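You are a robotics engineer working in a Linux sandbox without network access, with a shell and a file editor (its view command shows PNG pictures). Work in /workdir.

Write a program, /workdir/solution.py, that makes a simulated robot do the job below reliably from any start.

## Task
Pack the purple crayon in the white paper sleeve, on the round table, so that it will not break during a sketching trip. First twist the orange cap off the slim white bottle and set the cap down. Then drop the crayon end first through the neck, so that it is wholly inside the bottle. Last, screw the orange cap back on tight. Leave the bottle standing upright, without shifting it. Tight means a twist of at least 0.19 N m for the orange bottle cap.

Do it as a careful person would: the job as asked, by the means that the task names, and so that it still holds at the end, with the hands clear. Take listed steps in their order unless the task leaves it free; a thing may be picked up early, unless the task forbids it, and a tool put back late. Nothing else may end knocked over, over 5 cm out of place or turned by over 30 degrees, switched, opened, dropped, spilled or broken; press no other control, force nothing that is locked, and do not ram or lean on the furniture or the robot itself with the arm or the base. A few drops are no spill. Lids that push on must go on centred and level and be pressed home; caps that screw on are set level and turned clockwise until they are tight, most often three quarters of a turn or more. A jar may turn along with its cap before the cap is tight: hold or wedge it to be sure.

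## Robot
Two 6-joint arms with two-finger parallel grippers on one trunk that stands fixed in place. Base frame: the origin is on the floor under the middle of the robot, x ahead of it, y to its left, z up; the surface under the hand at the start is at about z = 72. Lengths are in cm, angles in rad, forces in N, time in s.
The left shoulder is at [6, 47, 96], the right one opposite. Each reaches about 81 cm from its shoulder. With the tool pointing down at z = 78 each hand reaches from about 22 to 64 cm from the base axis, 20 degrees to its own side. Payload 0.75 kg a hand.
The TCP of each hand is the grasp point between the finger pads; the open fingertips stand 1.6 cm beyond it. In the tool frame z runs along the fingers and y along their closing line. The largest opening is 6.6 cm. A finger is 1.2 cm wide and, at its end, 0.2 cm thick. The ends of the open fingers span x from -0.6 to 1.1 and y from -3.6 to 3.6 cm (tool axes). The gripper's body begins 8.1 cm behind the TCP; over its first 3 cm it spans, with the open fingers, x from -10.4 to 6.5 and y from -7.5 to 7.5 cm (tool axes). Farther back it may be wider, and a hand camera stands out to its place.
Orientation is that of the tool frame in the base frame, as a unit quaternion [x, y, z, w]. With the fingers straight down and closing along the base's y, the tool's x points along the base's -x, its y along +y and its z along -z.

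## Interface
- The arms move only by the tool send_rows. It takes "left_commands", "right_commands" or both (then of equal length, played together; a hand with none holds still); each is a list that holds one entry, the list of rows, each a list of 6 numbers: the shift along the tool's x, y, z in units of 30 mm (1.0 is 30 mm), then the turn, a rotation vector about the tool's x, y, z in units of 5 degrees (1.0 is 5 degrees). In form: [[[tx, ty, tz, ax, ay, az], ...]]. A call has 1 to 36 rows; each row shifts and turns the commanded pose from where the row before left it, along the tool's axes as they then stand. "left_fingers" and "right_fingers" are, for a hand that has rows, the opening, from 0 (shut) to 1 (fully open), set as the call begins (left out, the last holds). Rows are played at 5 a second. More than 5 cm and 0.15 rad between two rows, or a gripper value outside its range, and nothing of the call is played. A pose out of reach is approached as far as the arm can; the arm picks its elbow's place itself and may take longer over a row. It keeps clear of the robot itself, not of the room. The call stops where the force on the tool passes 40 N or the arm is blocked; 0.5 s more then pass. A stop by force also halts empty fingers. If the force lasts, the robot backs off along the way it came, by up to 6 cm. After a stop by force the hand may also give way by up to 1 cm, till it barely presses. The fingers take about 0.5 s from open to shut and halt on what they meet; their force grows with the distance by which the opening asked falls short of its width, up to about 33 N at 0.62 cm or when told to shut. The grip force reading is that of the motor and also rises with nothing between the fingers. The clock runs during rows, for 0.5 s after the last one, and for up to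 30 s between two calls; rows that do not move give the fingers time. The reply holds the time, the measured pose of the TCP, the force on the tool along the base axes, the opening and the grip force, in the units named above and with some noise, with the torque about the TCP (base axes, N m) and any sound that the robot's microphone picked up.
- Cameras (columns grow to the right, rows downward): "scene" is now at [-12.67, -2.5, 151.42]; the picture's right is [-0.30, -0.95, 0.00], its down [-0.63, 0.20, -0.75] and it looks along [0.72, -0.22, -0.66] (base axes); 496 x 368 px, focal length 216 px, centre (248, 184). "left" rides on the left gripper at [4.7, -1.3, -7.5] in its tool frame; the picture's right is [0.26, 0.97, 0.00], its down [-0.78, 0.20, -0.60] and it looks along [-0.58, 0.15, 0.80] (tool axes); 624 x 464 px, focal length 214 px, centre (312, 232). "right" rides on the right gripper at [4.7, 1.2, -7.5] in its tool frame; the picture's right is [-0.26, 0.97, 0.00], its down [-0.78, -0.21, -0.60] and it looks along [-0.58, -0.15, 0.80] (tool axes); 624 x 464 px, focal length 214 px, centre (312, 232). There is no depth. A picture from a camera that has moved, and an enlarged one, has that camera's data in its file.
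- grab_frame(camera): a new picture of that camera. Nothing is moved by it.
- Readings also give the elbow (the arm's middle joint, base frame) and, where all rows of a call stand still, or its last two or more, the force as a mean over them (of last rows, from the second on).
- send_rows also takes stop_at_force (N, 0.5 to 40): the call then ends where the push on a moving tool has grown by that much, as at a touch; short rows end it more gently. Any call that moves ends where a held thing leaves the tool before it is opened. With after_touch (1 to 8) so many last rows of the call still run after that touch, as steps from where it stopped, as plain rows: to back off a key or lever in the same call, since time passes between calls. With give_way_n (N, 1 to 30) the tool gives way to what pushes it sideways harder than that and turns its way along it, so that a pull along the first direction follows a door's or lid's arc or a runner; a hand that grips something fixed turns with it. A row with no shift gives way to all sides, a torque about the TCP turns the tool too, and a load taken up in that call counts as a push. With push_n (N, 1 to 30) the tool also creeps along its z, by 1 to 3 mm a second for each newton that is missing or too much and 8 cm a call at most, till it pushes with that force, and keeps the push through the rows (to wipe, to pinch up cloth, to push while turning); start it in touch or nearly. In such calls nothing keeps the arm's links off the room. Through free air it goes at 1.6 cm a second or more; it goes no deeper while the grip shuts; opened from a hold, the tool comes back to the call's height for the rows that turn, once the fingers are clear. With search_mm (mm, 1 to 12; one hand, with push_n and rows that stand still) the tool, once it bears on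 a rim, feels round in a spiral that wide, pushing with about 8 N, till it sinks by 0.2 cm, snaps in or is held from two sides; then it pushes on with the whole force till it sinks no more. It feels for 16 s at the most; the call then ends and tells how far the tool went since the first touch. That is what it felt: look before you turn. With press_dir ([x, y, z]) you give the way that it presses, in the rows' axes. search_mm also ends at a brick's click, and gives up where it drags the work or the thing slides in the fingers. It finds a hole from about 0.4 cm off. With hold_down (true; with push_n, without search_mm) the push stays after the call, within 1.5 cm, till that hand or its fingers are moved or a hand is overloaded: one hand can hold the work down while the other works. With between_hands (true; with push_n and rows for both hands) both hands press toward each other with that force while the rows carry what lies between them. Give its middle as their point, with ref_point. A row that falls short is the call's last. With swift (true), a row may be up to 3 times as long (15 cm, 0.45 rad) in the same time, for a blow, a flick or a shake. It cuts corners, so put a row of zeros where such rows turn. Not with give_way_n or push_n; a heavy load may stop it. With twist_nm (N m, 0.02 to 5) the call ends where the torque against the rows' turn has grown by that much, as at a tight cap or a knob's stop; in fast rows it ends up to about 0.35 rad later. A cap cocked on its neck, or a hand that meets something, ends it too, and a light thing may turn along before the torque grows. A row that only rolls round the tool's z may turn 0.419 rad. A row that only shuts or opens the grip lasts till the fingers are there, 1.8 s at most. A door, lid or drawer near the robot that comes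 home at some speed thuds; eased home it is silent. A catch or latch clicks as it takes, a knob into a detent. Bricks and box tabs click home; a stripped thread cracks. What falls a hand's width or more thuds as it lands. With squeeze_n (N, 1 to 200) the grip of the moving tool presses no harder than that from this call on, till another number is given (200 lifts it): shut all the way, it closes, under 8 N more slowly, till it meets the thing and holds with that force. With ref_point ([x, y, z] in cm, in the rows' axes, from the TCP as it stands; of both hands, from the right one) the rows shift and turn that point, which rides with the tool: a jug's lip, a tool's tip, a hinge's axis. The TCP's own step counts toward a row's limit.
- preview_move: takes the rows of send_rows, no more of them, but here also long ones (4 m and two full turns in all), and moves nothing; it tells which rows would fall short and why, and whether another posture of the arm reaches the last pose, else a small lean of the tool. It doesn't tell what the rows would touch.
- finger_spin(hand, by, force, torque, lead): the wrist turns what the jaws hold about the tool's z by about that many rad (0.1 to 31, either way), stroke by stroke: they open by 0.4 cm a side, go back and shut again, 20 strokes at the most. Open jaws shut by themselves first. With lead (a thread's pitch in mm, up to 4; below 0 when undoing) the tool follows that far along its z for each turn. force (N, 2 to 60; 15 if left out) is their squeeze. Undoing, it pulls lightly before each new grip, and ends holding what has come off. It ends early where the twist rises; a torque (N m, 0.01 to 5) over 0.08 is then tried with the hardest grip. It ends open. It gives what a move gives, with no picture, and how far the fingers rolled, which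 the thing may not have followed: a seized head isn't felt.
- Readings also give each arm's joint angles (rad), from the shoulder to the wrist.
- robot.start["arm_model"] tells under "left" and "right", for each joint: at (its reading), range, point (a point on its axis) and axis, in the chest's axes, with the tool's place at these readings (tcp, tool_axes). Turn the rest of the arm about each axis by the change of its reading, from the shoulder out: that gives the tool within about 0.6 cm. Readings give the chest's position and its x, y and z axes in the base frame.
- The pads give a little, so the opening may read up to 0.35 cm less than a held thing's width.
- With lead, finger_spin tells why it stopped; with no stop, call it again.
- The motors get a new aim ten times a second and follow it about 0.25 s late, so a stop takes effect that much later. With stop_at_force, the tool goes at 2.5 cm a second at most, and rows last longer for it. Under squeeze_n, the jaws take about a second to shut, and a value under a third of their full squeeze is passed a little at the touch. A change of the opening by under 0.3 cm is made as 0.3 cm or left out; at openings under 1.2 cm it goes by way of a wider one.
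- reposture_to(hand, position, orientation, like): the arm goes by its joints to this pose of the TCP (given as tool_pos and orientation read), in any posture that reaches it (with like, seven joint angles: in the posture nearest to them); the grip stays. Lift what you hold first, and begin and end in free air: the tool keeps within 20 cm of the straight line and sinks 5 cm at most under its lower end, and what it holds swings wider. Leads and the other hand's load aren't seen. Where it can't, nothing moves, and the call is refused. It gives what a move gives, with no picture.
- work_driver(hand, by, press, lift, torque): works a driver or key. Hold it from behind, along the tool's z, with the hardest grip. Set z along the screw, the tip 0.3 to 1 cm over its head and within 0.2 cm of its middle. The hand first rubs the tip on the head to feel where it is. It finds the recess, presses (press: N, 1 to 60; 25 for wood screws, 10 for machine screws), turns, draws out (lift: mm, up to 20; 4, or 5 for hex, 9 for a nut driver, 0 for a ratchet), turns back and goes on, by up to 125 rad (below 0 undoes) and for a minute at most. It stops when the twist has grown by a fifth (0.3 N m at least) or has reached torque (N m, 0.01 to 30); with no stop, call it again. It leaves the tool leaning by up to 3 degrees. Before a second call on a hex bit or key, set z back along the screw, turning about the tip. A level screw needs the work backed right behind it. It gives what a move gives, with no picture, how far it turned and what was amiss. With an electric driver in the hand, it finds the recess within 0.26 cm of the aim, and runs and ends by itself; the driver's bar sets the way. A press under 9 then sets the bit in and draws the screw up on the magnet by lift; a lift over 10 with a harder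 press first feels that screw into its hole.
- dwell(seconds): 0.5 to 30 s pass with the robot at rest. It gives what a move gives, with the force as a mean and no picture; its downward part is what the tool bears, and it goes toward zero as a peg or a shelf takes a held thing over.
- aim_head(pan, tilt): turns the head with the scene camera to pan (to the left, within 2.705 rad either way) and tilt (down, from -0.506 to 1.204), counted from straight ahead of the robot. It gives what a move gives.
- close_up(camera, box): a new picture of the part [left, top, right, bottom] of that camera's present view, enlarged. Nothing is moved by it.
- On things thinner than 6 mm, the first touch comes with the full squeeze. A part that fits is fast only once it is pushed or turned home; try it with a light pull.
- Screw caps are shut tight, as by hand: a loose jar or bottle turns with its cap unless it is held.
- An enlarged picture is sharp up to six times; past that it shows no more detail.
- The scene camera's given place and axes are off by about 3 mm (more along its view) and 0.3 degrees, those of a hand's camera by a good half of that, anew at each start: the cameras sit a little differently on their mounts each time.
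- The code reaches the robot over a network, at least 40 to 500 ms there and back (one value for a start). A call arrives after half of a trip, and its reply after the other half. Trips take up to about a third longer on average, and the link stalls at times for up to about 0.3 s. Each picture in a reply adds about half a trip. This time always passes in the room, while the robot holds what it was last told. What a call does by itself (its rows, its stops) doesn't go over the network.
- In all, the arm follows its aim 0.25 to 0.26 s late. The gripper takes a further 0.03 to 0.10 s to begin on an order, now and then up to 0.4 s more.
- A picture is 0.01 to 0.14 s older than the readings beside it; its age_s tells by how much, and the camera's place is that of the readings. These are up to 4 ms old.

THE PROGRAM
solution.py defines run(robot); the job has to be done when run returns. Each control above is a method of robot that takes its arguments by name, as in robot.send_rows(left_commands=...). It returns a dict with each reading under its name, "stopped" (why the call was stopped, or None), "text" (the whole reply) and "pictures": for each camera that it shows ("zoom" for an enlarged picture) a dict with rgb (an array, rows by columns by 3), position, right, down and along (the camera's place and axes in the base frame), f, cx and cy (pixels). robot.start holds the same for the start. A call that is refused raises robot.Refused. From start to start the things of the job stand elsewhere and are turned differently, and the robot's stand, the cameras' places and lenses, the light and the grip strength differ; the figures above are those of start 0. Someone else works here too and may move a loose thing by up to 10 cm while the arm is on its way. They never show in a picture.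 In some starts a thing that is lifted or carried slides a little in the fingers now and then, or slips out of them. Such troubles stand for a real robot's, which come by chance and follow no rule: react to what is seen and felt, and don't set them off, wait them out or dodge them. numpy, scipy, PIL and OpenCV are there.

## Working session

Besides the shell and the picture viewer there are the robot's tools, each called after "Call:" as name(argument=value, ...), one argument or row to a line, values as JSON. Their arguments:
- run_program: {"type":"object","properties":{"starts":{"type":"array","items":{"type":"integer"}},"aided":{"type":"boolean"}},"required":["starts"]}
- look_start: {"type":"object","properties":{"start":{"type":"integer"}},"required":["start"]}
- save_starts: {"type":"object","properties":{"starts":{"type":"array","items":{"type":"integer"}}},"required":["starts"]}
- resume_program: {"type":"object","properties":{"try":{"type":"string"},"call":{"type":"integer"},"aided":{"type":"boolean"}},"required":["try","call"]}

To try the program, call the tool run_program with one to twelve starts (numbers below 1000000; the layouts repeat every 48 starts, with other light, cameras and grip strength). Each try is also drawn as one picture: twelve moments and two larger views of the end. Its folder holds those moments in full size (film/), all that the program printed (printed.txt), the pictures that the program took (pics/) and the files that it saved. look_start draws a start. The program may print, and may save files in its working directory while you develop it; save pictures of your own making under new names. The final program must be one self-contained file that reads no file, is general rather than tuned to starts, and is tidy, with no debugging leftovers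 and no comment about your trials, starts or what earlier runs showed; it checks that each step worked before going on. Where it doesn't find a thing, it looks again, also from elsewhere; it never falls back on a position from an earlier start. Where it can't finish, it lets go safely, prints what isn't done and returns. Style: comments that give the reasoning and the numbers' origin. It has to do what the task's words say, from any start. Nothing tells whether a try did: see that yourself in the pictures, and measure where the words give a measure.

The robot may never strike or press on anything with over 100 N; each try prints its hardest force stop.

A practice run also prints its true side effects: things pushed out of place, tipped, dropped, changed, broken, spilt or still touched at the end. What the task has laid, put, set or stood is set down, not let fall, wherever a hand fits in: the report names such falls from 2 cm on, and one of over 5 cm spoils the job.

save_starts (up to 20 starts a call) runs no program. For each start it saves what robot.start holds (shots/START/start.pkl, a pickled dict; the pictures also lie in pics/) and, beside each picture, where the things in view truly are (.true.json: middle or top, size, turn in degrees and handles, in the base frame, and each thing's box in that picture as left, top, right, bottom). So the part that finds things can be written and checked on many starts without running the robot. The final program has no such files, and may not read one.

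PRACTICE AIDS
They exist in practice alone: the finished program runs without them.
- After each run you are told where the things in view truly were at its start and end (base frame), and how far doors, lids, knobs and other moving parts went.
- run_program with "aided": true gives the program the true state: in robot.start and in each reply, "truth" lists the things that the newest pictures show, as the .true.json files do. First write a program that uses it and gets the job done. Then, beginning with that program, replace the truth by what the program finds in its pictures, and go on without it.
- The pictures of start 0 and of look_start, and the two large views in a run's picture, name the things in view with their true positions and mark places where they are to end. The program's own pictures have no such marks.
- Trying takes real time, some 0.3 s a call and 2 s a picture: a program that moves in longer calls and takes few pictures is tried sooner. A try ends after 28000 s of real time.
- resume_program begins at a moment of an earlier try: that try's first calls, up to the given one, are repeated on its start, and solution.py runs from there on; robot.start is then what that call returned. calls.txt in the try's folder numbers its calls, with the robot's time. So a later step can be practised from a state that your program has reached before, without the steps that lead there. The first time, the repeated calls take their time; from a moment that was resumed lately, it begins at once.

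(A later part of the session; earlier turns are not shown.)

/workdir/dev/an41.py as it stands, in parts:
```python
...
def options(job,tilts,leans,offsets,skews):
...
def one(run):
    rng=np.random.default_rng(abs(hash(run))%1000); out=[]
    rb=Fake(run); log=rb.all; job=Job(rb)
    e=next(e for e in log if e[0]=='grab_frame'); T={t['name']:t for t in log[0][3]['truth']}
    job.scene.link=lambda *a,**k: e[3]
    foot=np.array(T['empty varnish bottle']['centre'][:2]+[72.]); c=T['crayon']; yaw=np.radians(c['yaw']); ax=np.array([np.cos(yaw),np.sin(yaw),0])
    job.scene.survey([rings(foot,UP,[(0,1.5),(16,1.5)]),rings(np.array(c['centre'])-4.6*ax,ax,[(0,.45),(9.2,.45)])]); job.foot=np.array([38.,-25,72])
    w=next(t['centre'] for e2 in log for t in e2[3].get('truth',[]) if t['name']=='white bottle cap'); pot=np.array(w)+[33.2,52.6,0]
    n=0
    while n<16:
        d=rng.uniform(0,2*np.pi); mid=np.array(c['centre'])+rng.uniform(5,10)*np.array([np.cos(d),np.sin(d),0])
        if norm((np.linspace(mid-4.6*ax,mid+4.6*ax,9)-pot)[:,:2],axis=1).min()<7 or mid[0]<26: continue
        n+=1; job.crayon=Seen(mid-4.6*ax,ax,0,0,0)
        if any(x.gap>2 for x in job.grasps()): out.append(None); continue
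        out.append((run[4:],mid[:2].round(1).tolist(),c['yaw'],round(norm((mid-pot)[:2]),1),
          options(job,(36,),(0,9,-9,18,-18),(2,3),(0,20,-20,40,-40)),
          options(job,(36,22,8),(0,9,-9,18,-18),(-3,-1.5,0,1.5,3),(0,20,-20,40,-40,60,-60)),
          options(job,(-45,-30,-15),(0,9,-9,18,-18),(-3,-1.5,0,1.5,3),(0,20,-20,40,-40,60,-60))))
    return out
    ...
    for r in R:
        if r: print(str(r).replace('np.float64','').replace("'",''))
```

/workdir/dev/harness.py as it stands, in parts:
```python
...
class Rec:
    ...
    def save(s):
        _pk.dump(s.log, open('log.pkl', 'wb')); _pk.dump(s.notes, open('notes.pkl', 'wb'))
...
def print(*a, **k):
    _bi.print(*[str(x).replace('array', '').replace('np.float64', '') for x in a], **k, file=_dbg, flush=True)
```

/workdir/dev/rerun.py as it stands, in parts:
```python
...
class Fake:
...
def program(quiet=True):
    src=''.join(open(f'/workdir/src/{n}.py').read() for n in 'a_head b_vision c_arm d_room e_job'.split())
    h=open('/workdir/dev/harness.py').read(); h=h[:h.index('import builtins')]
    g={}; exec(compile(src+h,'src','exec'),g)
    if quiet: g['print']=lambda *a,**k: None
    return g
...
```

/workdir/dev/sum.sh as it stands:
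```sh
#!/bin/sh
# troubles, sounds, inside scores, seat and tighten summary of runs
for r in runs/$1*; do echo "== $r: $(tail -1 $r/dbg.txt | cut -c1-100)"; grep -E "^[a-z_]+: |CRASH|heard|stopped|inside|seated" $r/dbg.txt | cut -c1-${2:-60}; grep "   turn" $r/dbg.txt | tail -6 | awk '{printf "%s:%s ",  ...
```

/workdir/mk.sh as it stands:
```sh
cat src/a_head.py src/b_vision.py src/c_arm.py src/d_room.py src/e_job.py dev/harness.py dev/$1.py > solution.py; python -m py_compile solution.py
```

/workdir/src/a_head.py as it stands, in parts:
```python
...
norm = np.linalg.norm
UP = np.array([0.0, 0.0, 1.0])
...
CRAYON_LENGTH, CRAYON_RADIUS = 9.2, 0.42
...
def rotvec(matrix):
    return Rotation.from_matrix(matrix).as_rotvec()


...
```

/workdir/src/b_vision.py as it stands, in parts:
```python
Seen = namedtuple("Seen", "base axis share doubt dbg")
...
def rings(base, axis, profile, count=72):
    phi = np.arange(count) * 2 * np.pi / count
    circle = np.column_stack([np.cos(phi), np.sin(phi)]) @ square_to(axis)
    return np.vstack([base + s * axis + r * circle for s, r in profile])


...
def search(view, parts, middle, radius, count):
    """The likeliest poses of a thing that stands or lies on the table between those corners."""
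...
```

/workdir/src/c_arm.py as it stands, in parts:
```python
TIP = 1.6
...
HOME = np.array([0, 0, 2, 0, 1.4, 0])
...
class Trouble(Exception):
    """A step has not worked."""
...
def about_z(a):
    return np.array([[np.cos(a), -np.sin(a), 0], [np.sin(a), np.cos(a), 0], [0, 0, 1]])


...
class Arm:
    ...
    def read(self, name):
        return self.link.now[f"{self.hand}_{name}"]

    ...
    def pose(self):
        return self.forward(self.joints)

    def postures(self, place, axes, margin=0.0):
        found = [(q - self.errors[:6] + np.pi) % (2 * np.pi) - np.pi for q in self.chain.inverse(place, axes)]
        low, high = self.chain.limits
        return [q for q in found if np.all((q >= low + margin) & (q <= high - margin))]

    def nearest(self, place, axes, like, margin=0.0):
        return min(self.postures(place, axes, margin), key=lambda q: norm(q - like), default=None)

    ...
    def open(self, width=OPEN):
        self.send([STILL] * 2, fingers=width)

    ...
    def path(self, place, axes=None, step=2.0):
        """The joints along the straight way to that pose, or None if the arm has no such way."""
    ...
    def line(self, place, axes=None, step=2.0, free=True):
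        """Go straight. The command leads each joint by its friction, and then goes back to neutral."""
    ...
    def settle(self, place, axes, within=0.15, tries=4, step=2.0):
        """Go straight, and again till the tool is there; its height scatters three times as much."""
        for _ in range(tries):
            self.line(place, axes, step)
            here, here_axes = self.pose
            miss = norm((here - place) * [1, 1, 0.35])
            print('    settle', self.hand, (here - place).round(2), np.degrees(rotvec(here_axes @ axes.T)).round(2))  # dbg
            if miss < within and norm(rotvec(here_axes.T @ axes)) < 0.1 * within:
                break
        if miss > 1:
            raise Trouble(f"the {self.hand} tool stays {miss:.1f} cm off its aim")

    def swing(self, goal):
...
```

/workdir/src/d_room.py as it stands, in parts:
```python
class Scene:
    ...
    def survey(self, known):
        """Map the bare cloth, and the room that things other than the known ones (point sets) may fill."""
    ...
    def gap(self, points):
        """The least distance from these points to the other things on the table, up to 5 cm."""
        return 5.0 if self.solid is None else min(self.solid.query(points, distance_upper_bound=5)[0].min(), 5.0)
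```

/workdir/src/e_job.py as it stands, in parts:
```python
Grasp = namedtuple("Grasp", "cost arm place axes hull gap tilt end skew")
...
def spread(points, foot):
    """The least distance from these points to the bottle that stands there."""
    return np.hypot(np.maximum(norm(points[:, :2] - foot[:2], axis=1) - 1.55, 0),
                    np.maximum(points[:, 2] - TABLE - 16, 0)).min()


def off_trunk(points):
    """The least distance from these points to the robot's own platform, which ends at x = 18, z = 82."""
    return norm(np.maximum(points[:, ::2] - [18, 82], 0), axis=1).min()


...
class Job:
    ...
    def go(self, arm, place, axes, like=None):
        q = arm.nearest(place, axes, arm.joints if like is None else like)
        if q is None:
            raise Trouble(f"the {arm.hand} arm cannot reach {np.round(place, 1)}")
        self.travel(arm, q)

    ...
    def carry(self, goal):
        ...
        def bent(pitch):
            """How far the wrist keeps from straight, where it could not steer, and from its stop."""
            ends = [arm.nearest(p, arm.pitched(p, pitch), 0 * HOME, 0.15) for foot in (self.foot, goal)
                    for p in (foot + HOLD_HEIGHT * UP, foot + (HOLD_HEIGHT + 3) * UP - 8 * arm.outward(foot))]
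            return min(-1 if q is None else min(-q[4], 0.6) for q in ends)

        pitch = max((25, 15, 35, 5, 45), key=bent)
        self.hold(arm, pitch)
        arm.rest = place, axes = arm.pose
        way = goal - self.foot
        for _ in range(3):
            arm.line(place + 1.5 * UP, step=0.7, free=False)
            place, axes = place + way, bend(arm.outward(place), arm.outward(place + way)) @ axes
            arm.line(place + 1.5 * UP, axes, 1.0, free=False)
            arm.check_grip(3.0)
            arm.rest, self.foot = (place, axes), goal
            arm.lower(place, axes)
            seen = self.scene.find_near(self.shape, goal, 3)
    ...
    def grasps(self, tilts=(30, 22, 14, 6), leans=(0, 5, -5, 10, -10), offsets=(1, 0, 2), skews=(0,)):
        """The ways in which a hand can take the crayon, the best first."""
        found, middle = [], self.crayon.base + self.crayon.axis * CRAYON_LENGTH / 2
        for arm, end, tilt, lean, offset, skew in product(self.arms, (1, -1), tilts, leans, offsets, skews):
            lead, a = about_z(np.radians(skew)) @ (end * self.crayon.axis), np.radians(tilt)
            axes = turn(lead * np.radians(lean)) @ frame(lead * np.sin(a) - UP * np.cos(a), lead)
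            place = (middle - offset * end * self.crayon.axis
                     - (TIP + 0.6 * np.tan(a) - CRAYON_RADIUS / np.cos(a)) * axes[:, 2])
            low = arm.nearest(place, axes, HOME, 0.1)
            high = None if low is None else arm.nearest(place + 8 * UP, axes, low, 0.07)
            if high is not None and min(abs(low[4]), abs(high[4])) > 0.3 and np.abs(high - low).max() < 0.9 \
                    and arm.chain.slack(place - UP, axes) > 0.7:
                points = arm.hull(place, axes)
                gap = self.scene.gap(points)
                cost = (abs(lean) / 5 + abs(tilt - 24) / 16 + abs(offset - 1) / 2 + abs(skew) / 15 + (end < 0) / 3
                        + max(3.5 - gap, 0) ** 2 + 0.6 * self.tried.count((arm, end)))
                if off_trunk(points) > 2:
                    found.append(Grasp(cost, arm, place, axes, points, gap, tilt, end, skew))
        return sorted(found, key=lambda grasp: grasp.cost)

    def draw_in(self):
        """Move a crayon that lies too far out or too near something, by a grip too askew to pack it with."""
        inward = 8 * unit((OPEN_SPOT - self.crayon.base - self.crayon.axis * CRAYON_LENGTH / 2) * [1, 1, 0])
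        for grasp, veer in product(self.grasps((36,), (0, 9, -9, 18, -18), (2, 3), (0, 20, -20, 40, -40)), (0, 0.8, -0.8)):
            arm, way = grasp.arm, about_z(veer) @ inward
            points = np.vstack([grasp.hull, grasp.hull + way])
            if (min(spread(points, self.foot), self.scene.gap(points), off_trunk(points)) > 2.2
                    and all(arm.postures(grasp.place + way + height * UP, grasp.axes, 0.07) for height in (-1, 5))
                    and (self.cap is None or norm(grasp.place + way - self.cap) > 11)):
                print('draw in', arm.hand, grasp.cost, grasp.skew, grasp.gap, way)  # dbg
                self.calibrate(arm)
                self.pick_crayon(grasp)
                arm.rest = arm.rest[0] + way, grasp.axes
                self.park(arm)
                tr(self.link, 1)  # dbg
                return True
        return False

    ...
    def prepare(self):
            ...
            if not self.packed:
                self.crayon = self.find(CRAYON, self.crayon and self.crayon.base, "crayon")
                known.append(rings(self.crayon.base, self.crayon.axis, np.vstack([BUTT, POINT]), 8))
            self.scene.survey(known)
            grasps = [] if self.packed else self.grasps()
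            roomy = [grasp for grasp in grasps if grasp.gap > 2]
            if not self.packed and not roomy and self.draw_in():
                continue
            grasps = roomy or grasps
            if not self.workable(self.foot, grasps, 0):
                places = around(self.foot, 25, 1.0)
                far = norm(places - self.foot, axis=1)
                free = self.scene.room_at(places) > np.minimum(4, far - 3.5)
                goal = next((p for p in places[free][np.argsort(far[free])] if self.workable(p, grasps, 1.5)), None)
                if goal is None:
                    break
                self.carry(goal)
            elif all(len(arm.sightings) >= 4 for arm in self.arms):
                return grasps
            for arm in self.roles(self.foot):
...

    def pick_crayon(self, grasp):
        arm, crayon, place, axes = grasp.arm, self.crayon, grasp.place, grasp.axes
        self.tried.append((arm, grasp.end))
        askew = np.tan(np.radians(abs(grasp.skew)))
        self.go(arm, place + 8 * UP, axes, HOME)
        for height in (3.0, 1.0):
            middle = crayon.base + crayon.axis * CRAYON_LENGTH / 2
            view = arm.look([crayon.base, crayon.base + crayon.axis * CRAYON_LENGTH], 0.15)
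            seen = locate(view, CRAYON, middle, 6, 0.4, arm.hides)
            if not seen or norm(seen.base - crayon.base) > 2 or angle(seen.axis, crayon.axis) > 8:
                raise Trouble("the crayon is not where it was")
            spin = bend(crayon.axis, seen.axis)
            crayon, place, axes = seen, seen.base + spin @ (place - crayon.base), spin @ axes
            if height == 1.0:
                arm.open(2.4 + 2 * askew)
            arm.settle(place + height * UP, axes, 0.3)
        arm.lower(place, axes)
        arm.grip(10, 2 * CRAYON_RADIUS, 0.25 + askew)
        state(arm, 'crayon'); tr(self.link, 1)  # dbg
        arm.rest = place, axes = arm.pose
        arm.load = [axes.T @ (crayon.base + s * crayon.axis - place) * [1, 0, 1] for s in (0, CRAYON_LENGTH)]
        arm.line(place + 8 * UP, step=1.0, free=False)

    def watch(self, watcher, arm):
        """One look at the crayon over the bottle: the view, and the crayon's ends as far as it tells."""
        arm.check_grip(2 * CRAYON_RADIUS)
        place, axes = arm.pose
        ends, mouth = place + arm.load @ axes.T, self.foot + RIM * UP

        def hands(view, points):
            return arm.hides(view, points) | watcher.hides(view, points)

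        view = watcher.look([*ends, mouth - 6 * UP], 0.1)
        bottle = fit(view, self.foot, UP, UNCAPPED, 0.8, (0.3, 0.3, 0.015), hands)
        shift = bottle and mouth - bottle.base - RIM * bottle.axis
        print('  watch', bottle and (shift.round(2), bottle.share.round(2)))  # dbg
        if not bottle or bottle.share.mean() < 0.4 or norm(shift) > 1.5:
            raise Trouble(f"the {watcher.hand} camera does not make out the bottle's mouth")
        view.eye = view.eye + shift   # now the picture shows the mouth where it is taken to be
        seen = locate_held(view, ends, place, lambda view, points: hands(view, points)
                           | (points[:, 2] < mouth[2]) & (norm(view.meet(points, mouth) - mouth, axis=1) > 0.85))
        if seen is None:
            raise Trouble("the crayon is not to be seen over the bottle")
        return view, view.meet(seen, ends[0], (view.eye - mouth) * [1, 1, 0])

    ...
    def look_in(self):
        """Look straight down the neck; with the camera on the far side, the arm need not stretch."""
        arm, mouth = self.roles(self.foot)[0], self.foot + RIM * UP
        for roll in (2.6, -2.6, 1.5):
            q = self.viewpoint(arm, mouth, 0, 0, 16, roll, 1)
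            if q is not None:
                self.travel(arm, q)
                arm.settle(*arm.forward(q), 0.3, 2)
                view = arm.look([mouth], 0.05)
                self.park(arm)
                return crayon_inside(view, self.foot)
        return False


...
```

```bash
cd /workdir && python - <<'EOF'
s=open('dev/an41.py').read()
s=s.replace("options(job,(36,),(0,9,-9,18,-18),(2,3),(0,20,-20,40,-40)),","options(job,(36,),(0,8,-8),(2.5,1),(0,20,-20,40,-40,55,-55)),")
s=s.replace("options(job,(36,22,8),(0,9,-9,18,-18),(-3,-1.5,0,1.5,3),(0,20,-20,40,-40,60,-60)),","options(job,(-42,),(0,8,-8),(-2.5,-1),(0,20,-20,40,-40)),")
s=s.replace("options(job,(-45,-30,-15),(0,9,-9,18,-18),(-3,-1.5,0,1.5,3),(0,20,-20,40,-40,60,-60))))","options(job,(-42,),(0,8,-8),(-2.5,-1),(0,20,-20,40,-40,55,-55))))")
s=s.replace("while n<16","while n<60").replace("Pool(4)","Pool(2)")
s=s.replace("if r: print","if r and min(r[4][0],r[5][0])<3: print")
open('dev/an41.py','w').write(s)
EOF
time python dev/an41.py; grep -h "    settle" runs/03[5-7]*/dbg.txt | python -c "
import sys,re,numpy as np
m=[np.linalg.norm(np.array(re.search(r'\[(.*?)\]',l).group(1).split(),float)*[1,1,.35]) for l in sys.stdin]
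print(len(m),np.sort(m)[-25:].round(2))"
```

```text
1680 85
(start8, [54.8, 16.6], -115.0, (9.3), ((3.5), (l, 36, 8, 2.5, -55)), ((2.9), (l, -42, 8, -2.5, -40)), ((3.4), (l, -42, 8, -2.5, -55)))
(start75, [57.6, 2.5], -77.0, (11.5), ((1.5), (l, 36, 8, 2.5, 55)), ((0.3), (l, -42, -8, -1, 0)), ((2.6), (l, -42, -8, -1, 55)))
(start75, [58.7, 2.5], -77.0, (11.1), ((0.5), (l, 36, 8, 2.5, 55)), ((0.2), (l, -42, 0, -1, 20)), ((1.7), (l, -42, -8, -1, 55)))
(start75, [54.2, 11.6], -77.0, (9.1), ((3.8), (l, 36, 8, 2.5, 55)), ((1.9), (l, -42, 0, -2.5, 20)), ((3.3), (l, -42, -8, -2.5, 55)))
(start75, [57.0, 1.9], -77.0, (12.4), ((2.3), (l, 36, 8, 2.5, 55)), (5.0, (r, -42, 8, -2.5, -40)), (5.0, (r, -42, 0, -1, -55)))
(start75, [55.8, 12.2], -77.0, (7.4), ((2.9), (l, 36, 8, 2.5, 55)), ((1.1), (l, -42, 0, -2.5, 20)), ((1.8), (l, -42, -8, -2.5, 55)))
(start75, [57.9, 4.0], -77.0, (10.1), ((0.9), (l, 36, 8, 1, 55)), ((0.3), (l, -42, 0, -2.5, 20)), ((1.4), (l, -42, -8, -1, 55)))
(start75, [57.1, 3.2], -77.0, (11.2), ((1.9), (l, 36, 8, 1, 55)), ((0.3), (l, -42, 0, -2.5, 0)), ((2.5), (l, -42, -8, -1, 55)))
(start75, [59.5, 1.1], -77.0, (12.0), ((0.3), (l, 36, -8, 2.5, 55)), ((0.5), (l, -42, -8, -1, 40)), ((1.4), (l, -42, -8, -2.5, 55)))
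(start75, [54.3, 11.0], -77.0, (9.0), ((3.3), (l, 36, 8, 2.5, 55)), ((1.6), (l, -42, 0, -2.5, 20)), ((3.2), (l, -42, -8, -2.5, 55)))
(start54, [61.9, 0.3], 68.0, (12.3), (-9, None), (-9, None), (-9, None))
(start54, [55.9, 2.6], 68.0, (12.4), ((1.9), (r, 36, 8, 2.5, -20)), ((1.9), (r, -42, -8, -2.5, -20)), ((1.9), (r, -42, -8, -2.5, -20)))
(start54, [54.6, 3.4], 68.0, (12.6), ((1.2), (r, 36, 8, 2.5, -55)), ((1.0), (r, -42, 0, -2.5, -40)), ((1.3), (r, -42, -8, -2.5, -55)))
(start54, [51.7, 6.5], 68.0, (13.0), ((3.6), (l, 36, -8, 1, -55)), ((2.4), (r, -42, 8, -2.5, -40)), ((2.9), (l, -42, 8, -1, -55)))
(start54, [54.3, 6.4], 68.0, (10.8), ((2.2), (l, 36, -8, 1, -55)), ((0.7), (r, -42, -8, -2.5, -40)), ((2.3), (l, -42, 8, -1, -55)))
(start54, [50.7, 5.2], 68.0, (14.5), ((2.6), (r, 36, 0, 1, -40)), ((2.1), (r, -42, 8, -1, -40)), ((2.1), (r, -42, 8, -1, -40)))
(start54, [51.4, 5.9], 68.0, (13.6), ((3.1), (l, 36, -8, 1, -55)), ((2.6), (r, -42, 0, -1, -40)), ((2.6), (r, -42, 0, -1, -40)))
(start54, [53.3, 4.8], 68.0, (12.6), ((1.7), (l, 36, -8, 1, -55)), ((1.2), (r, -42, 0, -1, -40)), ((1.9), (l, -42, 8, -1, -55)))
(start54, [57.4, -0.3], 68.0, (14.1), ((1.9), (r, 36, 0, 1, -20)), ((1.8), (r, -42, -8, -1, -20)), ((1.8), (r, -42, -8, -1, -20)))
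(start54, [55.9, 3.8], 68.0, (11.4), ((0.7), (r, 36, 8, 2.5, -40)), ((1.1), (r, -42, -8, -2.5, -20)), ((1.1), (r, -42, -8, -2.5, -20)))
(start53, [55.8, 4.7], -103.0, (10.8), ((0.3), (l, 36, 8, 1, 20)), (5.0, (r, -42, 0, -2.5, -20)), (5.0, (r, -42, 0, -2.5, -20)))
(start53, [53.9, 11.0], -103.0, (9.5), ((4.3), (l, 36, 0, 2.5, -55)), ((0.5), (l, -42, 0, -2.5, 40)), ((3.7), (l, -42, 0, -2.5, -55)))
(start53, [54.4, 9.7], -103.0, (9.3), ((4.0), (l, 36, -8, 2.5, -55)), ((0.3), (l, -42, 8, -2.5, 20)), ((3.9), (l, -42, 8, -2.5, -55)))
(start53, [55.0, 11.8], -103.0, (8.2), ((3.2), (l, 36, -8, 2.5, -55)), ((0.5), (l, -42, -8, -2.5, 40)), ((2.4), (l, -42, 0, -2.5, -55)))
(start53, [54.3, 10.6], -103.0, (9.1), ((3.9), (l, 36, -8, 2.5, -55)), ((0.4), (l, -42, 0, -2.5, 20)), ((3.5), (l, -42, 8, -2.5, -55)))
(start53, [55.7, 4.0], -103.0, (11.4), ((0.3), (l, 36, 8, 1, 40)), (5.0, (r, -42, 0, -2.5, -20)), (5.0, (r, -42, 0, -2.5, -20)))
(start57, [30.4, 14.4], -150.0, (32.9), ((3.4), (r, 36, 8, 1, 55)), ((2.2), (l, -42, -8, -2.5, -40)), ((3.7), (r, -42, -8, -1, 55)))
(start57, [29.6, 14.2], -150.0, (33.7), ((3.3), (l, 36, -8, 1, 55)), ((2.6), (l, -42, 8, -1, 40)), ((3.3), (r, -42, -8, -1, 55)))
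(start57, [30.2, 14.0], -150.0, (33.0), ((3.7), (l, 36, 8, 1, 55)), ((2.0), (l, -42, 0, -1, 40)), ((4.0), (l, -42, -8, -1, 55)))
171 [0.23 0.23 0.24 0.24 0.24 0.25 0.25 0.25 0.26 0.27 0.27 0.3  0.33 0.34
 0.35 0.35 0.36 0.39 0.69 0.73 0.77 0.79 2.53 2.81 2.84]
real	0m49.590s
user	1m26.082s
sys	0m0.711s
```

```bash
cd /workdir && python - <<'EOF'
p='src/e_job.py'; s=open(p).read()
old=s[s.index("            place = (middle - offset * end"):s.index("            low = arm.nearest(place, axes, HOME, 0.1)")]
s=s.replace(old,'''            corner = TIP + max(0.6 * np.tan(a), -1.1 * np.tan(a))   # the fingers' ends span x from -0.6 to 1.1
            place = (middle - np.sign(tilt) * offset * end * self.crayon.axis
                     - (corner - CRAYON_RADIUS / np.cos(a)) * axes[:, 2])
''')
old=s[s.index("                cost = (abs(lean) / 5"):s.index("                    found.append(Grasp(")]
s=s.replace(old,'''                cost = (abs(lean) / 5 + abs(abs(tilt) - 24) / 16 + abs(offset - 1) / 2 + abs(skew) / 15 + (end < 0) / 3
                        + (tilt < 0) / 2 + 1.5 * max(3.5 - gap, 0) ** 2 + 0.6 * self.tried.count((arm, end)))
                if off_trunk(points) > 2 and gap > 1.1:
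''')
old=s[s.index("        for grasp, veer in product(self.grasps((36,)"):s.index("                    and all(arm.postures(grasp.place + way")]
s=s.replace(old,'''        grasps = self.grasps((36, -42), (0, 8, -8), (2.5, 1), (0, 20, -20, 40, -40, 55, -55))
        for grasp, veer in product(grasps, (0, 0.8, -0.8)):
            arm, way = grasp.arm, about_z(veer) @ inward
            points = grasp.hull + way
            if (min(spread(np.vstack([grasp.hull, points]), self.foot), self.scene.gap(points), off_trunk(points)) > 2.2
''')
s=s.replace('''            grasps = roomy or grasps
''','''            grasps = roomy or grasps
            if not self.packed and not grasps:
                raise Trouble("no hand can get at the crayon")
''')
s=s.replace('''        self.go(arm, place + 8 * UP, axes, HOME)
        for height in (3.0, 1.0):''','''        self.go(arm, place + (8 * UP if grasp.tilt > 0 else 4 * UP - 5 * axes[:, 2]), axes, HOME)
        for height in (3.0, 1.0):''')
s=s.replace("print('draw in', arm.hand, grasp.cost, grasp.skew,","print('draw in', arm.hand, grasp.cost, grasp.tilt, grasp.skew,")
open(p,'w').write(s)
p='src/c_arm.py'; s=open(p).read()
s=s.replace('''            if miss < within and norm(rotvec(here_axes.T @ axes)) < 0.1 * within:
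                break
        if miss > 1:
            raise Trouble(f"the {self.hand} tool stays {miss:.1f} cm off its aim")
''','''            if miss > 1.2:
                raise Trouble(f"something keeps the {self.hand} tool {miss:.1f} cm off its aim")
            if miss < within and norm(rotvec(here_axes.T @ axes)) < 0.1 * within:
                return
''')
open(p,'w').write(s)
EOF
grep -h "    settle" runs/02[5-9]*/dbg.txt runs/03[0-6]*/dbg.txt | python -c "
import sys,re,numpy as np
m=[np.linalg.norm(np.array(re.search(r'\[(.*?)\]',l).group(1).split(),float)*[1,1,.35]) for l in sys.stdin]
print(len(m),np.sort(m)[-25:].round(2))"
cat > dev/drawin.py <<'EOF'

_grasps = Job.grasps; _done = [0]
def _g(self, *a, **k):
    if not a and not _done[0]:
        return []
    if a:
        found = _grasps(self, *a, **k)
        _done[0] += 1
        return [g for g in found if abs(g.skew) >= 55 and g.tilt < 0] or [g for g in found if g.tilt < 0] or found
    return _grasps(self, *a, **k)
Job.grasps = _g
_run = run
def run(robot):
    robot=Rec(robot)
    try: _run(robot)
    finally: robot.save()
EOF
sh mk.sh drawin; cat > dev/an42.py <<'EOF'
import sys; sys.path.insert(0,'/workdir/dev')
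from rerun import *
g=program(); globals().update({k:v for k,v in g.items() if not k.startswith('__') and k!='print'})
run='037_start53'
rb=Fake(run); log=rb.all; job=Job(rb)
e=[e for e in log if e[0]=='grab_frame'][0]; T={t['name']:t for t in log[0][3]['truth']}
job.scene.link=lambda *a,**k: e[3]
foot=np.array(T['empty varnish bottle']['centre'][:2]+[72.]); c=T['crayon']; yaw=np.radians(c['yaw']); ax=np.array([np.cos(yaw),np.sin(yaw),0])
job.scene.survey([rings(foot,UP,[(0,1.5),(16,1.5)]),rings(np.array(c['centre'])-4.6*ax,ax,[(0,.45),(9.2,.45)])]); job.foot=foot
job.crayon=Seen(np.array([55.1,11.9,72.42]),ax,0,0,0)
print([(x.arm.hand,round(x.gap,1)) for x in job.grasps()][:5])
import time; t=time.time()
for x in job.grasps((36, -42), (0, 8, -8), (2.5, 1), (0, 20, -20, 40, -40, 55, -55))[:8]: print(x.arm.hand,round(x.cost,1),round(x.gap,1),x.tilt,x.end,x.skew)
print(time.time()-t)
EOF
python dev/an42.py
```

```text
1020 [1.27 1.28 1.3  1.32 1.35 1.36 1.4  1.42 1.48 1.48 1.57 1.58 1.64 1.68
 1.73 1.9  1.9  1.94 1.95 1.99 2.01 2.14 2.3  2.34 2.35]
[]
left 6.3 4.3 36 -1 -55
right 6.6 5.0 -42 1 -40
left 6.9 4.0 -42 1 -55
0.045411109924316406
```

Call:
run_program(
  starts=[53,123],
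  aided=true,
)

```text
start 53: the program ran to its end; ended at 344 s after 224 calls; force stops 0; side effects: none; picture: runs/038_start53/film.png
truly, at the start (base frame, cm): empty varnish bottle middle [36.3, -7.4, 79.5], turned 33.0 degrees; crayon middle [49.4, 8.6, 72.4], turned -103.0 degrees; orange bottle cap middle [36.3, -7.4, 86.6], turned 33.0 degrees; narrow white paintbrush middle [62.2, 11.1, 79.2], turned -157.0 degrees; white bottle cap middle [30.0, -40.0, 73.1], turned -135.0 degrees; wide orange flat paintbrush middle [65.4, 18.1, 83.9], turned -107.0 degrees
truly, at the end (base frame, cm): empty varnish bottle middle [36.3, -7.7, 79.5], turned 35.0 degrees; crayon middle [36.2, -8.0, 77.0], turned 142.0 degrees; white bottle cap middle [30.0, -40.0, 73.1], turned -135.0 degrees; orange bottle cap middle [36.3, -7.7, 86.6], turned -115.0 degrees; water tub middle [39.7, -59.0, 78.2], turned -153.0 degrees; paint tube middle [54.6, -48.5, 72.7], turned 130.0 degrees

start 123: the program ran to its end; ended at 381 s after 255 calls; force stops 0; side effects: none; picture: runs/038_start123/film.png
truly, at the start (base frame, cm): empty varnish bottle middle [49.4, -19.2, 79.5], turned -1.0 degrees; crayon middle [52.5, 5.3, 72.4], turned -77.0 degrees; orange bottle cap middle [49.4, -19.2, 86.6], turned -1.0 degrees; white bottle cap middle [30.0, -40.0, 73.1], turned -135.0 degrees; narrow white paintbrush middle [62.2, 11.1, 79.2], turned -157.0 degrees; black round paintbrush middle [67.0, 8.5, 84.4], turned -153.0 degrees
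truly, at the end (base frame, cm): empty varnish bottle middle [49.6, -19.1, 79.5], turned 0.0 degrees; crayon middle [49.4, -19.4, 77.0], turned 42.0 degrees; white bottle cap middle [30.0, -40.0, 73.1], turned -135.0 degrees; orange bottle cap middle [49.6, -19.1, 86.6], turned -152.0 degrees; water tub middle [39.7, -59.0, 78.2], turned -153.0 degrees
truly, parts that move: charcoal box tray slides from 0 (shut) to 82 (open) mm: 0 at the start, 0 to 0 on the way, 0 at the end
```

```bash
cd /workdir && grep -H "    settle" runs/02[5-9]*/dbg.txt runs/03*/dbg.txt | python -c "
import sys,re,numpy as np,collections
c=collections.defaultdict(list)
for l in sys.stdin:
    m=np.linalg.norm(np.array(re.search(r'\[(.*?)\]',l).group(1).split(),float)*[1,1,.35])
    if m>0.6: c[l.split('/')[1]].append(round(float(m),1))
for k in c: print(k,c[k])"; for r in 038_start53 038_start123; do grep -v "  sight\|   turn" runs/$r/dbg.txt | sed -n '/draw in/,/hold/p' | cut -c1-200 | head -24; done; sh dev/sum.sh 038 70 | grep -v "heard: thud"
```

```text
033_start28 [1.2, 1.2, 1.1, 1.0, 1.1, 1.0, 1.0, 0.9, 1.2, 1.1, 1.2, 1.3, 1.4, 1.4, 1.5, 1.5, 1.4, 1.3, 1.2, 0.8, 0.7, 2.3, 2.3, 2.1, 1.9, 1.7, 1.6, 1.3, 1.2, 1.1, 0.9, 0.8, 0.6]
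033_start29 [0.7]
033_start31 [0.9, 0.7, 0.6, 0.8, 1.6, 1.7, 1.9, 2.0, 2.0, 2.0, 0.7, 0.9, 0.9, 0.9, 0.9, 0.8, 0.6, 2.4, 1.9, 1.6, 1.3, 1.3, 1.1, 0.9, 0.6]
037_start53 [2.8, 2.8, 2.5, 0.8, 0.8, 0.7, 0.7]
draw in left 5.291666666666666 -42 -55 5.0 [-7.98  0.62  0.  ]
  travel left [-1.05  0.66  0.91 -0.    1.41  0.02] stops 2 1.6 [4. 4. 4. 4. 4.]
  travel left [-0.82  0.64  1.   -0.3   1.36  0.58] stops 2 1.6 [4. 4. 4. 4. 4.]
  travel left [-1.25  0.7   0.97  0.45  1.22  1.19] stops 2 1.3 [4. 4. 4. 4. 4.]
  travel left [-0.95  0.69  1.   -0.26  1.25 -1.26] stops 2 1.2 [4.  3.8 4.  4.  4. ]
  travel left [-1.33  0.69  0.9   0.46  1.44 -0.54] stops 2 1.3 [4. 4. 4. 4. 4.]
  travel left [-1.07  0.26  1.85  0.04  0.37  0.04] stops 2 1.6 [4. 4. 4. 4. 4.]
  travel left [-0.49 -0.51  2.11  0.09  1.52 -0.03] stops 2 1.6 [4. 4. 4. 4. 4.]
    locate 2 (([35.73, -7.5 , 72.  ]), ([0.97, 0.96]))
  travel left [-1.09  0.87  1.22  0.92  1.09 -1.88] stops 2 1.2 [4.  1.7 4.  4.  4. ]
    locate 3 (([49.8 , 12.87, 72.35]), ([0.9 , 0.98, 0.91]))
    settle left [-0.06 -0.15  0.36] [-0.57  0.03  0.23]
    locate 3 (([49.87, 12.95, 72.34]), ([0.72, 1.  , 0.92]))
    settle left [ 0.04 -0.18  0.13] [-0.33 -0.09 -0.01]
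    sink [ 0.04 -0.16  0.33] [4.1, -13.4, 0.2]
    sink [ 0.07 -0.19  0.74] [-8.6, 13.2, 7.0]
#31 crayon left t 45.6 pos [47.49  6.68 73.77] F [3.0, -7.5, 2.2] M [0.23, 0.13, 0.33] w 0.7 23.7 q [1.031, 1.061, 0.0, 1.119, -0.99, 0.981, 1.946]
   truth [('empty ', [36.3, -7.4, 79.5], 33.0, 0), ('orange', [36.3, -7.4, 86.6], 33.0, 0), ('crayon', [50.9, 7.9, 72.4], -159.0, 34)]
  travel left [-1.16  0.82  1.42  0.97  1.03 -2.06] stops 3 1.2 [4.  2.7 4.  4.  4. ]
    sink [ 0.1  -0.01  0.37] [-6.4, 12.0, 6.4]
    sink [ 0.19 -0.16  0.78] [-1.2, -1.1, 7.2]
  travel left [-0.49 -0.51  2.11  0.09  1.52 -0.03] stops 2 1.2 [4.  2.6 4.  4.  4. ]
   truth [('empty ', [36.3, -7.4, 79.5], 33.0, 0), ('orange', [36.3, -7.4, 86.6], 33.0, 0), ('crayon', [43.1, 8.4, 72.4], -159.0, 36)]
    locate 3 (([46.71,  9.82, 72.42]), ([0.44, 1.  , 1.  ]))
draw in left 5.624999999999999 -42 55 4.4918906500101725 [-7.51 -2.76  0.  ]
  travel left [-0.97  0.61  1.   -0.01  1.01  0.03] stops 2 1.6 [4. 4. 4. 4. 4.]
  travel left [-0.73  0.69  0.92 -0.42  1.13  0.57] stops 2 1.6 [4. 4. 4. 4. 4.]
  travel left [-1.15  0.75  0.92  0.56  0.89  1.06] stops 2 1.6 [4. 4. 4. 4. 4.]
  travel left [-0.85  0.76  0.94 -0.47  0.9  -0.99] stops 2 1.6 [4. 4. 4. 4. 4.]
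  travel left [-1.23  0.64  0.98  0.5   1.1  -0.46] stops 2 1.6 [4. 4. 4. 4. 4.]
  travel left [-0.98  0.83  0.88  0.03  0.82  0.07] stops 2 1.6 [4. 4. 4. 4. 4.]
  travel left [-0.47 -0.52  2.12  0.05  1.55  0.04] stops 2 1.6 [4. 4. 4. 4. 4.]
    locate 2 (([ 48.99, -19.41,  72.  ]), ([1., 1.]))
  travel left [-0.87  0.65  1.65  1.14  0.36 -1.39] stops 2 1.6 [4. 4. 4. 4. 4.]
    locate 3 (([51.29,  9.54, 72.44]), ([1.  , 1.  , 0.89]))
    settle left [-0.02 -0.07  0.07] [-0.08  0.15 -0.1 ]
    locate 3 (([51.28,  9.53, 72.47]), ([0.96, 0.96, 0.85]))
    settle left [-0.03 -0.01  0.14] [-0.1   0.08 -0.04]
    sink [ 0.1  -0.06  0.28] [-4.7, 5.3, 5.5]
    sink [ 0.26 -0.15  0.57] [1.0, 1.9, 2.7]
    sink [ 0.32 -0.27  0.98] [-6.3, 5.3, 8.8]
#32 crayon left t 46.4 pos [51.28  5.95 74.06] F [-2.0, 3.3, 6.1] M [-0.15, 0.03, -0.31] w 1.27 8.2 q [0.838, 0.909, 0.0, 1.449, -1.361, 0.312, 1.599]
   truth [('empty ', [49.4, -19.2, 79.5], -1.0, 0), ('orange', [49.4, -19.2, 86.6], -1.0, 0), ('crayon', [52.3, 4.9, 72.4], -66.0, 23)]
  #34 send_rows stopped in row 4 (left hand): the held thing left the tool; the commanded pose is now the measured one ['stopped in row 4 (left hand): the held thing left the tool; the commanded pose 
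uncap: the left arm was stopped: stopped in row 4 (left hand): the held thing left the tool; the commanded pose is now the measured one
  travel left [-0.47 -0.52  2.12  0.05  1.55  0.04] stops 2 1.3 [4. 4. 4. 4. 4.]
    locate 2 (([ 48.99, -19.41,  72.  ]), ([1., 1.]))
    locate 3 (([49.9 ,  8.61, 72.42]), ([0.67, 1.  , 1.  ]))
== runs/038_start123: The crayon is packed and the cap is tight.
  #34 send_rows stopped in row 4 (left hand): the held thing left the 
uncap: the left arm was stopped: stopped in row 4 (left hand): the hel
    inside [0.73 0.94 0.94 0.92 0.9 ]
#193 seated 13.67 right t 283.7 pos [ 47.61 -13.06  87.69] F [15.5, 11
3.60:0.08 3.90:0.06 4.20:0.08 4.50:0.27 4.58:0.28 4.66:0.41 
== runs/038_start53: The crayon is packed and the cap is tight.
    inside [0.77 0.81 0.83 0.69 0.52]
#188 seated 13.48 right t 288.5 pos [35.76 -7.25 87.69] F [10.4, 12.6,
3.90:0.06 4.20:0.06 4.50:0.26 4.58:0.33 4.66:0.30 4.74:0.40 
```

```bash
cd /workdir && python - <<'EOF'
p='src/e_job.py'; s=open(p).read()
s=s.replace("    def pick_crayon(self, grasp):","    def pick_crayon(self, grasp, lift):")
s=s.replace("        arm.line(place + 8 * UP, step=1.0, free=False)\n","        arm.line(place + lift * UP, step=1.0, free=False)\n")
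s=s.replace("                self.pick_crayon(grasp)\n","                self.pick_crayon(grasp, 1.2)\n")
s=s.replace("        self.pick_crayon(grasp)\n","        self.pick_crayon(grasp, 8)\n")
open(p,'w').write(s)
EOF
grep -n "pick_crayon" src/e_job.py; sh mk.sh drawin
```

```text
285:                self.pick_crayon(grasp, 1.2)
546:    def pick_crayon(self, grasp, lift):
631:        self.pick_crayon(grasp, 8)
```

Call:
run_program(
  starts=[123,54,61],
  aided=true,
)

```text
start 123: the program ran to its end; ended at 368 s after 249 calls; force stops 0; side effects: none; picture: runs/039_start123/film.png
truly, at the start (base frame, cm): empty varnish bottle middle [49.4, -19.2, 79.5], turned -1.0 degrees; crayon middle [52.5, 5.3, 72.4], turned -77.0 degrees; orange bottle cap middle [49.4, -19.2, 86.6], turned -1.0 degrees; white bottle cap middle [30.0, -40.0, 73.1], turned -135.0 degrees; narrow white paintbrush middle [62.2, 11.1, 79.2], turned -157.0 degrees; black round paintbrush middle [67.0, 8.5, 84.4], turned -153.0 degrees
truly, at the end (base frame, cm): empty varnish bottle middle [49.5, -19.3, 79.5], turned 5.0 degrees; crayon middle [49.2, -19.2, 77.0], turned -17.0 degrees; white bottle cap middle [30.0, -40.0, 73.1], turned -135.0 degrees; orange bottle cap middle [49.5, -19.3, 86.6], turned -153.0 degrees; water tub middle [39.7, -59.0, 78.2], turned -153.0 degrees; paint tube middle [54.6, -48.5, 72.7], turned 130.0 degrees
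truly, parts that move: charcoal box tray slides from 0 (shut) to 82 (open) mm: 0 at the start, 0 to 0 on the way, 0 at the end

start 54: the program ran to its end; ended at 346 s after 243 calls; force stops 0; side effects: none; picture: runs/039_start54/film.png
truly, at the start (base frame, cm): empty varnish bottle middle [55.2, -7.2, 79.5], turned 153.0 degrees; crayon middle [52.0, -0.9, 72.4], turned 68.0 degrees; orange bottle cap middle [55.2, -7.2, 86.6], turned 153.0 degrees; narrow white paintbrush middle [62.2, 11.1, 79.2], turned -157.0 degrees; wide orange flat paintbrush middle [65.4, 18.1, 83.9], turned -107.0 degrees; dark flat paintbrush middle [66.9, 16.8, 83.5], turned -115.0 degrees; white bottle cap middle [30.0, -40.0, 73.1], turned -135.0 degrees; black round paintbrush middle [67.0, 8.5, 84.4], turned -153.0 degrees; capped round paintbrush middle [68.4, 10.0, 85.7], turned -147.0 degrees; wide white paintbrush middle [65.2, 11.2, 79.3], turned -138.0 degrees; small dark flat paintbrush middle [66.5, 16.0, 81.7], turned -114.0 degrees; fine round paintbrush middle [67.3, 9.6, 83.2], turned -130.0 degrees; medium flat paintbrush middle [67.2, 14.9, 82.1], turned -99.0 degrees; brown round paintbrush middle [67.7, 9.9, 82.8], turned -130.0 degrees; orange round paintbrush middle [68.5, 12.0, 84.0], turned -142.0 degrees; red brush pot middle [63.2, 12.6, 77.0], turned -135.0 degrees
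truly, at the end (base frame, cm): empty varnish bottle middle [55.2, -7.3, 79.5], turned 154.0 degrees; white bottle cap middle [30.0, -40.0, 73.1], turned -135.0 degrees; water tub middle [39.7, -59.0, 78.2], turned -153.0 degrees

start 61: the program ran to its end; ended at 297 s after 215 calls; force stops 0; side effects: none; picture: runs/039_start61/film.png
truly, at the start (base frame, cm): empty varnish bottle middle [41.5, -10.8, 79.5], turned -142.0 degrees; crayon middle [48.8, 3.0, 72.4], turned -17.0 degrees; orange bottle cap middle [41.5, -10.8, 86.6], turned -142.0 degrees
truly, at the end (base frame, cm): empty varnish bottle middle [41.9, -10.7, 79.5], turned -149.0 degrees; crayon middle [41.7, -10.4, 77.0], turned -86.0 degrees; white bottle cap middle [33.5, -43.6, 73.1], turned -135.0 degrees; orange bottle cap middle [41.9, -10.7, 86.6], turned 69.0 degrees; water tub middle [43.3, -62.5, 78.2], turned -153.0 degrees
```

```bash
cd /workdir && for r in 039_start123 039_start54 039_start61; do echo $r; grep -v "  sight\|   turn\|travel\|settle\|locate\|sink" runs/$r/dbg.txt | sed -n '/draw in/,/hold/p' | cut -c1-200 | head -8; done; sh dev/sum.sh 039 70 | grep -v "heard: thud"; tail -22 runs/039_start54/dbg.txt | cut -c1-200
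```

```text
039_start123
draw in left 5.624999999999999 -42 55 4.495127686697763 [-7.49 -2.8   0.  ]
#32 crayon left t 46.3 pos [51.37  6.1  74.02] F [1.0, -0.2, 4.6] M [-0.04, -0.02, -0.17] w 1.42 8.2 q [0.834, 0.909, 0.0, 1.45, -1.377, 0.311, 1.613]
   truth [('empty ', [49.4, -19.2, 79.5], -1.0, 0), ('orange', [49.4, -19.2, 86.6], -1.0, 0), ('crayon', [52.3, 5.1, 72.4], -68.0, 63)]
   truth [('empty ', [49.4, -19.2, 79.5], -1.0, 0), ('orange', [49.4, -19.2, 86.6], -1.0, 0), ('crayon', [52.5, 5.3, 72.4], -56.0, 36)]
#62 hold right t 86.7 pos [ 49.13 -19.64  81.31] F [-4.0, -3.0, 5.3] M [-0.14, 0.36, -0.02] w 2.78 32.8 q [0.541, 0.6, 0.0, 2.155, 0.063, -0.754, -0.023]
039_start54
039_start61
draw in left 5.624999999999999 -42 -55 4.588699194022892 [-3.47 -7.21  0.  ]
#33 crayon left t 46.0 pos [47.33  4.48 73.94] F [0.5, -1.0, 3.6] M [-0.19, 0.15, -0.01] w 1.46 7.2 q [0.679, 0.899, 0.0, 1.478, 1.351, 0.422, -1.794]
   truth [('empty ', [41.5, -10.8, 79.5], -142.0, 0), ('orange', [41.5, -10.8, 86.6], -142.0, 0), ('crayon', [49.1, 3.4, 72.4], -25.0, 64)]
   truth [('empty ', [41.5, -10.8, 79.5], -142.0, 0), ('orange', [41.5, -10.8, 86.6], -142.0, 0), ('crayon', [49.1, 3.3, 72.4], -29.0, 54)]
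#65 hold left t 85.0 pos [ 41.08 -10.71  81.52] F [-7.9, 12.5, 7.3] M [0.36, 0.28, 0.03] w 2.72 33.3 q [1.031, 1.018, 0.0, 1.407, -0.035, -0.703, 0.017]
== runs/039_start123: The crayon is packed and the cap is tight.
    inside [0.69 0.92 0.92 0.9  0.92]
#196 seated 13.64 right t 285.5 pos [ 47.64 -13.19  87.77] F [2.6, 2.6
3.90:0.11 4.20:0.05 4.50:0.25 4.58:0.33 4.66:0.36 4.74:0.39 
== runs/039_start54: The crayon is packed and the cap is tight.
uncap: no hand can get at the crayon
    inside [1.   0.98 0.92 0.92 0.94]
#188 seated 13.62 right t 260.8 pos [ 39.4  -11.07  87.96] F [-6.0, -6
3.60:0.07 3.90:0.08 4.20:0.08 4.50:0.26 4.58:0.29 4.66:0.45 
== runs/039_start61: The crayon is packed and the cap is tight.
    inside [0.69 0.92 0.96 0.9  0.88]
#180 seated 13.53 right t 247.2 pos [ 41.66 -10.45  87.89] F [-2.0, -3
3.90:0.03 4.20:0.12 4.50:0.20 4.58:0.26 4.66:0.31 4.74:0.38 
   truth [('empty ', [39.9, -11.1, 79.6], 161.0, 1), ('orange', [39.8, -11.0, 86.7], 17.0, 1), ('crayon', [39.9, -10.9, 77.0], 128.0, 88)]
  travel right [ 0.47 -0.49  2.08 -0.05  1.57  0.03] stops 2 1.2 [4.  4.  3.6 4.  4. ]
  travel left [-0.47 -0.51  2.12  0.02  1.52  0.08] stops 2 1.1 [4. 4. 4. 4. 4.]
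    locate 2 (([ 39.52, -10.96,  72.  ]), ([1., 1.]))
   truth [('empty ', [39.9, -11.0, 79.5], 162.0, 0), ('orange', [39.9, -11.0, 86.6], 19.0, 0), ('crayon', [39.9, -10.9, 76.9], 132.0, 88)]
== done screw the cap on tight
    locate 2 (([ 39.51, -10.96,  72.  ]), ([1., 1.]))
  travel right [ 0.83  0.57  2.53 -0.05 -1.25  0.03] stops 3 1.5 [4. 4. 4. 4. 4.]
    locate 2 (([ 39.51, -10.96,  72.  ]), ([1., 1.]))
    settle right [-0.13 -0.06 -0.15] [-0.02  0.35 -0.06]
#228 hold right t 323.1 pos [ 39.45 -11.12  81.34] F [-1.8, -1.2, 4.9] M [-0.32, 0.33, 0.04] w 2.58 33.3 q [0.829, 0.702, 0.0, 2.208, -0.054, -1.061, 0.033]
   truth [('empty ', [39.8, -11.0, 79.5], 161.0, 1), ('orange', [39.7, -10.9, 86.6], 18.0, 1), ('crayon', [39.8, -11.0, 77.0], 125.0, 89)]
    sink [-0.08  0.1   0.29] [-6.8, -3.4, 1.5]
    sink [0.18 0.17 0.69] [1.7, 2.5, 0.3]
    sink [0.25 0.21 1.09] [4.1, 3.4, 1.9]
    locate 2 (([54.63, -7.27, 72.  ]), ([1.  , 0.62]))
#235 carried right t 335.5 pos [54.8  -7.13 81.23] F [4.1, 3.4, 1.9] M [-0.27, 0.39, -0.09] w 2.55 33.1 q [0.693, 0.901, 0.0, 1.63, -0.056, -0.703, 0.038]
   truth [('empty ', [55.1, -7.3, 79.5], 153.0, 1), ('orange', [55.0, -7.3, 86.6], 10.0, 1), ('crayon', [55.1, -7.3, 77.0], 111.0, 90)]
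  travel right [ 0.47 -0.49  2.08 -0.05  1.57  0.03] stops 2 1.2 [4. 4. 4. 4. 4.]
    locate 2 (([54.65, -7.27, 72.  ]), ([1., 1.]))
   truth [('empty ', [55.2, -7.3, 79.5], 154.0, 0), ('crayon', [55.2, -7.3, 76.9], 123.0, 88)]
The crayon is packed and the cap is tight.
```

```bash
cd /workdir && python - <<'EOF'
p='src/e_job.py'; s=open(p).read()
s=s.replace('''                self.pick_crayon(grasp, 1.2)
                arm.rest = arm.rest[0] + way, grasp.axes
''','''                self.pick_crayon(grasp)
                arm.line(arm.pose[0] + way + 0.2 * UP, step=1.0, free=False)
''')
s=s.replace("    def pick_crayon(self, grasp, lift):","    def pick_crayon(self, grasp):")
old=s[s.index("        arm.rest = place, axes = arm.pose\n        arm.load = [axes.T @ (crayon.base"):s.index("    def watch(")]
s=s.replace(old,'''        return crayon

''')
s=s.replace('''        self.pick_crayon(grasp, 8)
''','''        crayon = self.pick_crayon(grasp)
        arm.rest = place, axes = arm.pose
        arm.load = [axes.T @ (crayon.base + s * crayon.axis - place) * [1, 0, 1] for s in (0, CRAYON_LENGTH)]
        arm.line(place + 8 * UP, step=1.0, free=False)
''')
s=s.replace("pick_crayon","grip_crayon")
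open(p,'w').write(s)
EOF
sh mk.sh drawin
```

```text
(no output)
```

Call:
run_program(
  starts=[123,61],
  aided=true,
)

```text
start 123: the program ran to its end; ended at 462 s after 304 calls; force stops 0; side effects: none; picture: runs/040_start123/film.png
truly, at the start (base frame, cm): empty varnish bottle middle [49.4, -19.2, 79.5], turned -1.0 degrees; crayon middle [52.5, 5.3, 72.4], turned -77.0 degrees; orange bottle cap middle [49.4, -19.2, 86.6], turned -1.0 degrees; white bottle cap middle [30.0, -40.0, 73.1], turned -135.0 degrees; narrow white paintbrush middle [62.2, 11.1, 79.2], turned -157.0 degrees; black round paintbrush middle [67.0, 8.5, 84.4], turned -153.0 degrees
truly, at the end (base frame, cm): empty varnish bottle middle [49.7, -19.0, 79.5], turned 34.0 degrees; crayon middle [49.6, -19.3, 77.0], turned 88.0 degrees; white bottle cap middle [30.0, -40.0, 73.1], turned -135.0 degrees; orange bottle cap middle [49.7, -19.0, 86.6], turned -165.0 degrees; water tub middle [39.7, -59.0, 78.2], turned -153.0 degrees
truly, parts that move: charcoal box tray slides from 0 (shut) to 82 (open) mm: 0 at the start, 0 to 0 on the way, 0 at the end

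start 61: the program ran to its end; ended at 299 s after 216 calls; force stops 0; side effects: none; picture: runs/040_start61/film.png
truly, at the start (base frame, cm): empty varnish bottle middle [41.5, -10.8, 79.5], turned -142.0 degrees; crayon middle [48.8, 3.0, 72.4], turned -17.0 degrees; orange bottle cap middle [41.5, -10.8, 86.6], turned -142.0 degrees
truly, at the end (base frame, cm): empty varnish bottle middle [41.8, -11.0, 79.5], turned -149.0 degrees; crayon middle [41.8, -10.9, 77.0], turned -97.0 degrees; white bottle cap middle [33.5, -43.6, 73.1], turned -135.0 degrees; orange bottle cap middle [41.8, -11.0, 86.6], turned 66.0 degrees; water tub middle [43.3, -62.5, 78.2], turned -153.0 degrees
```

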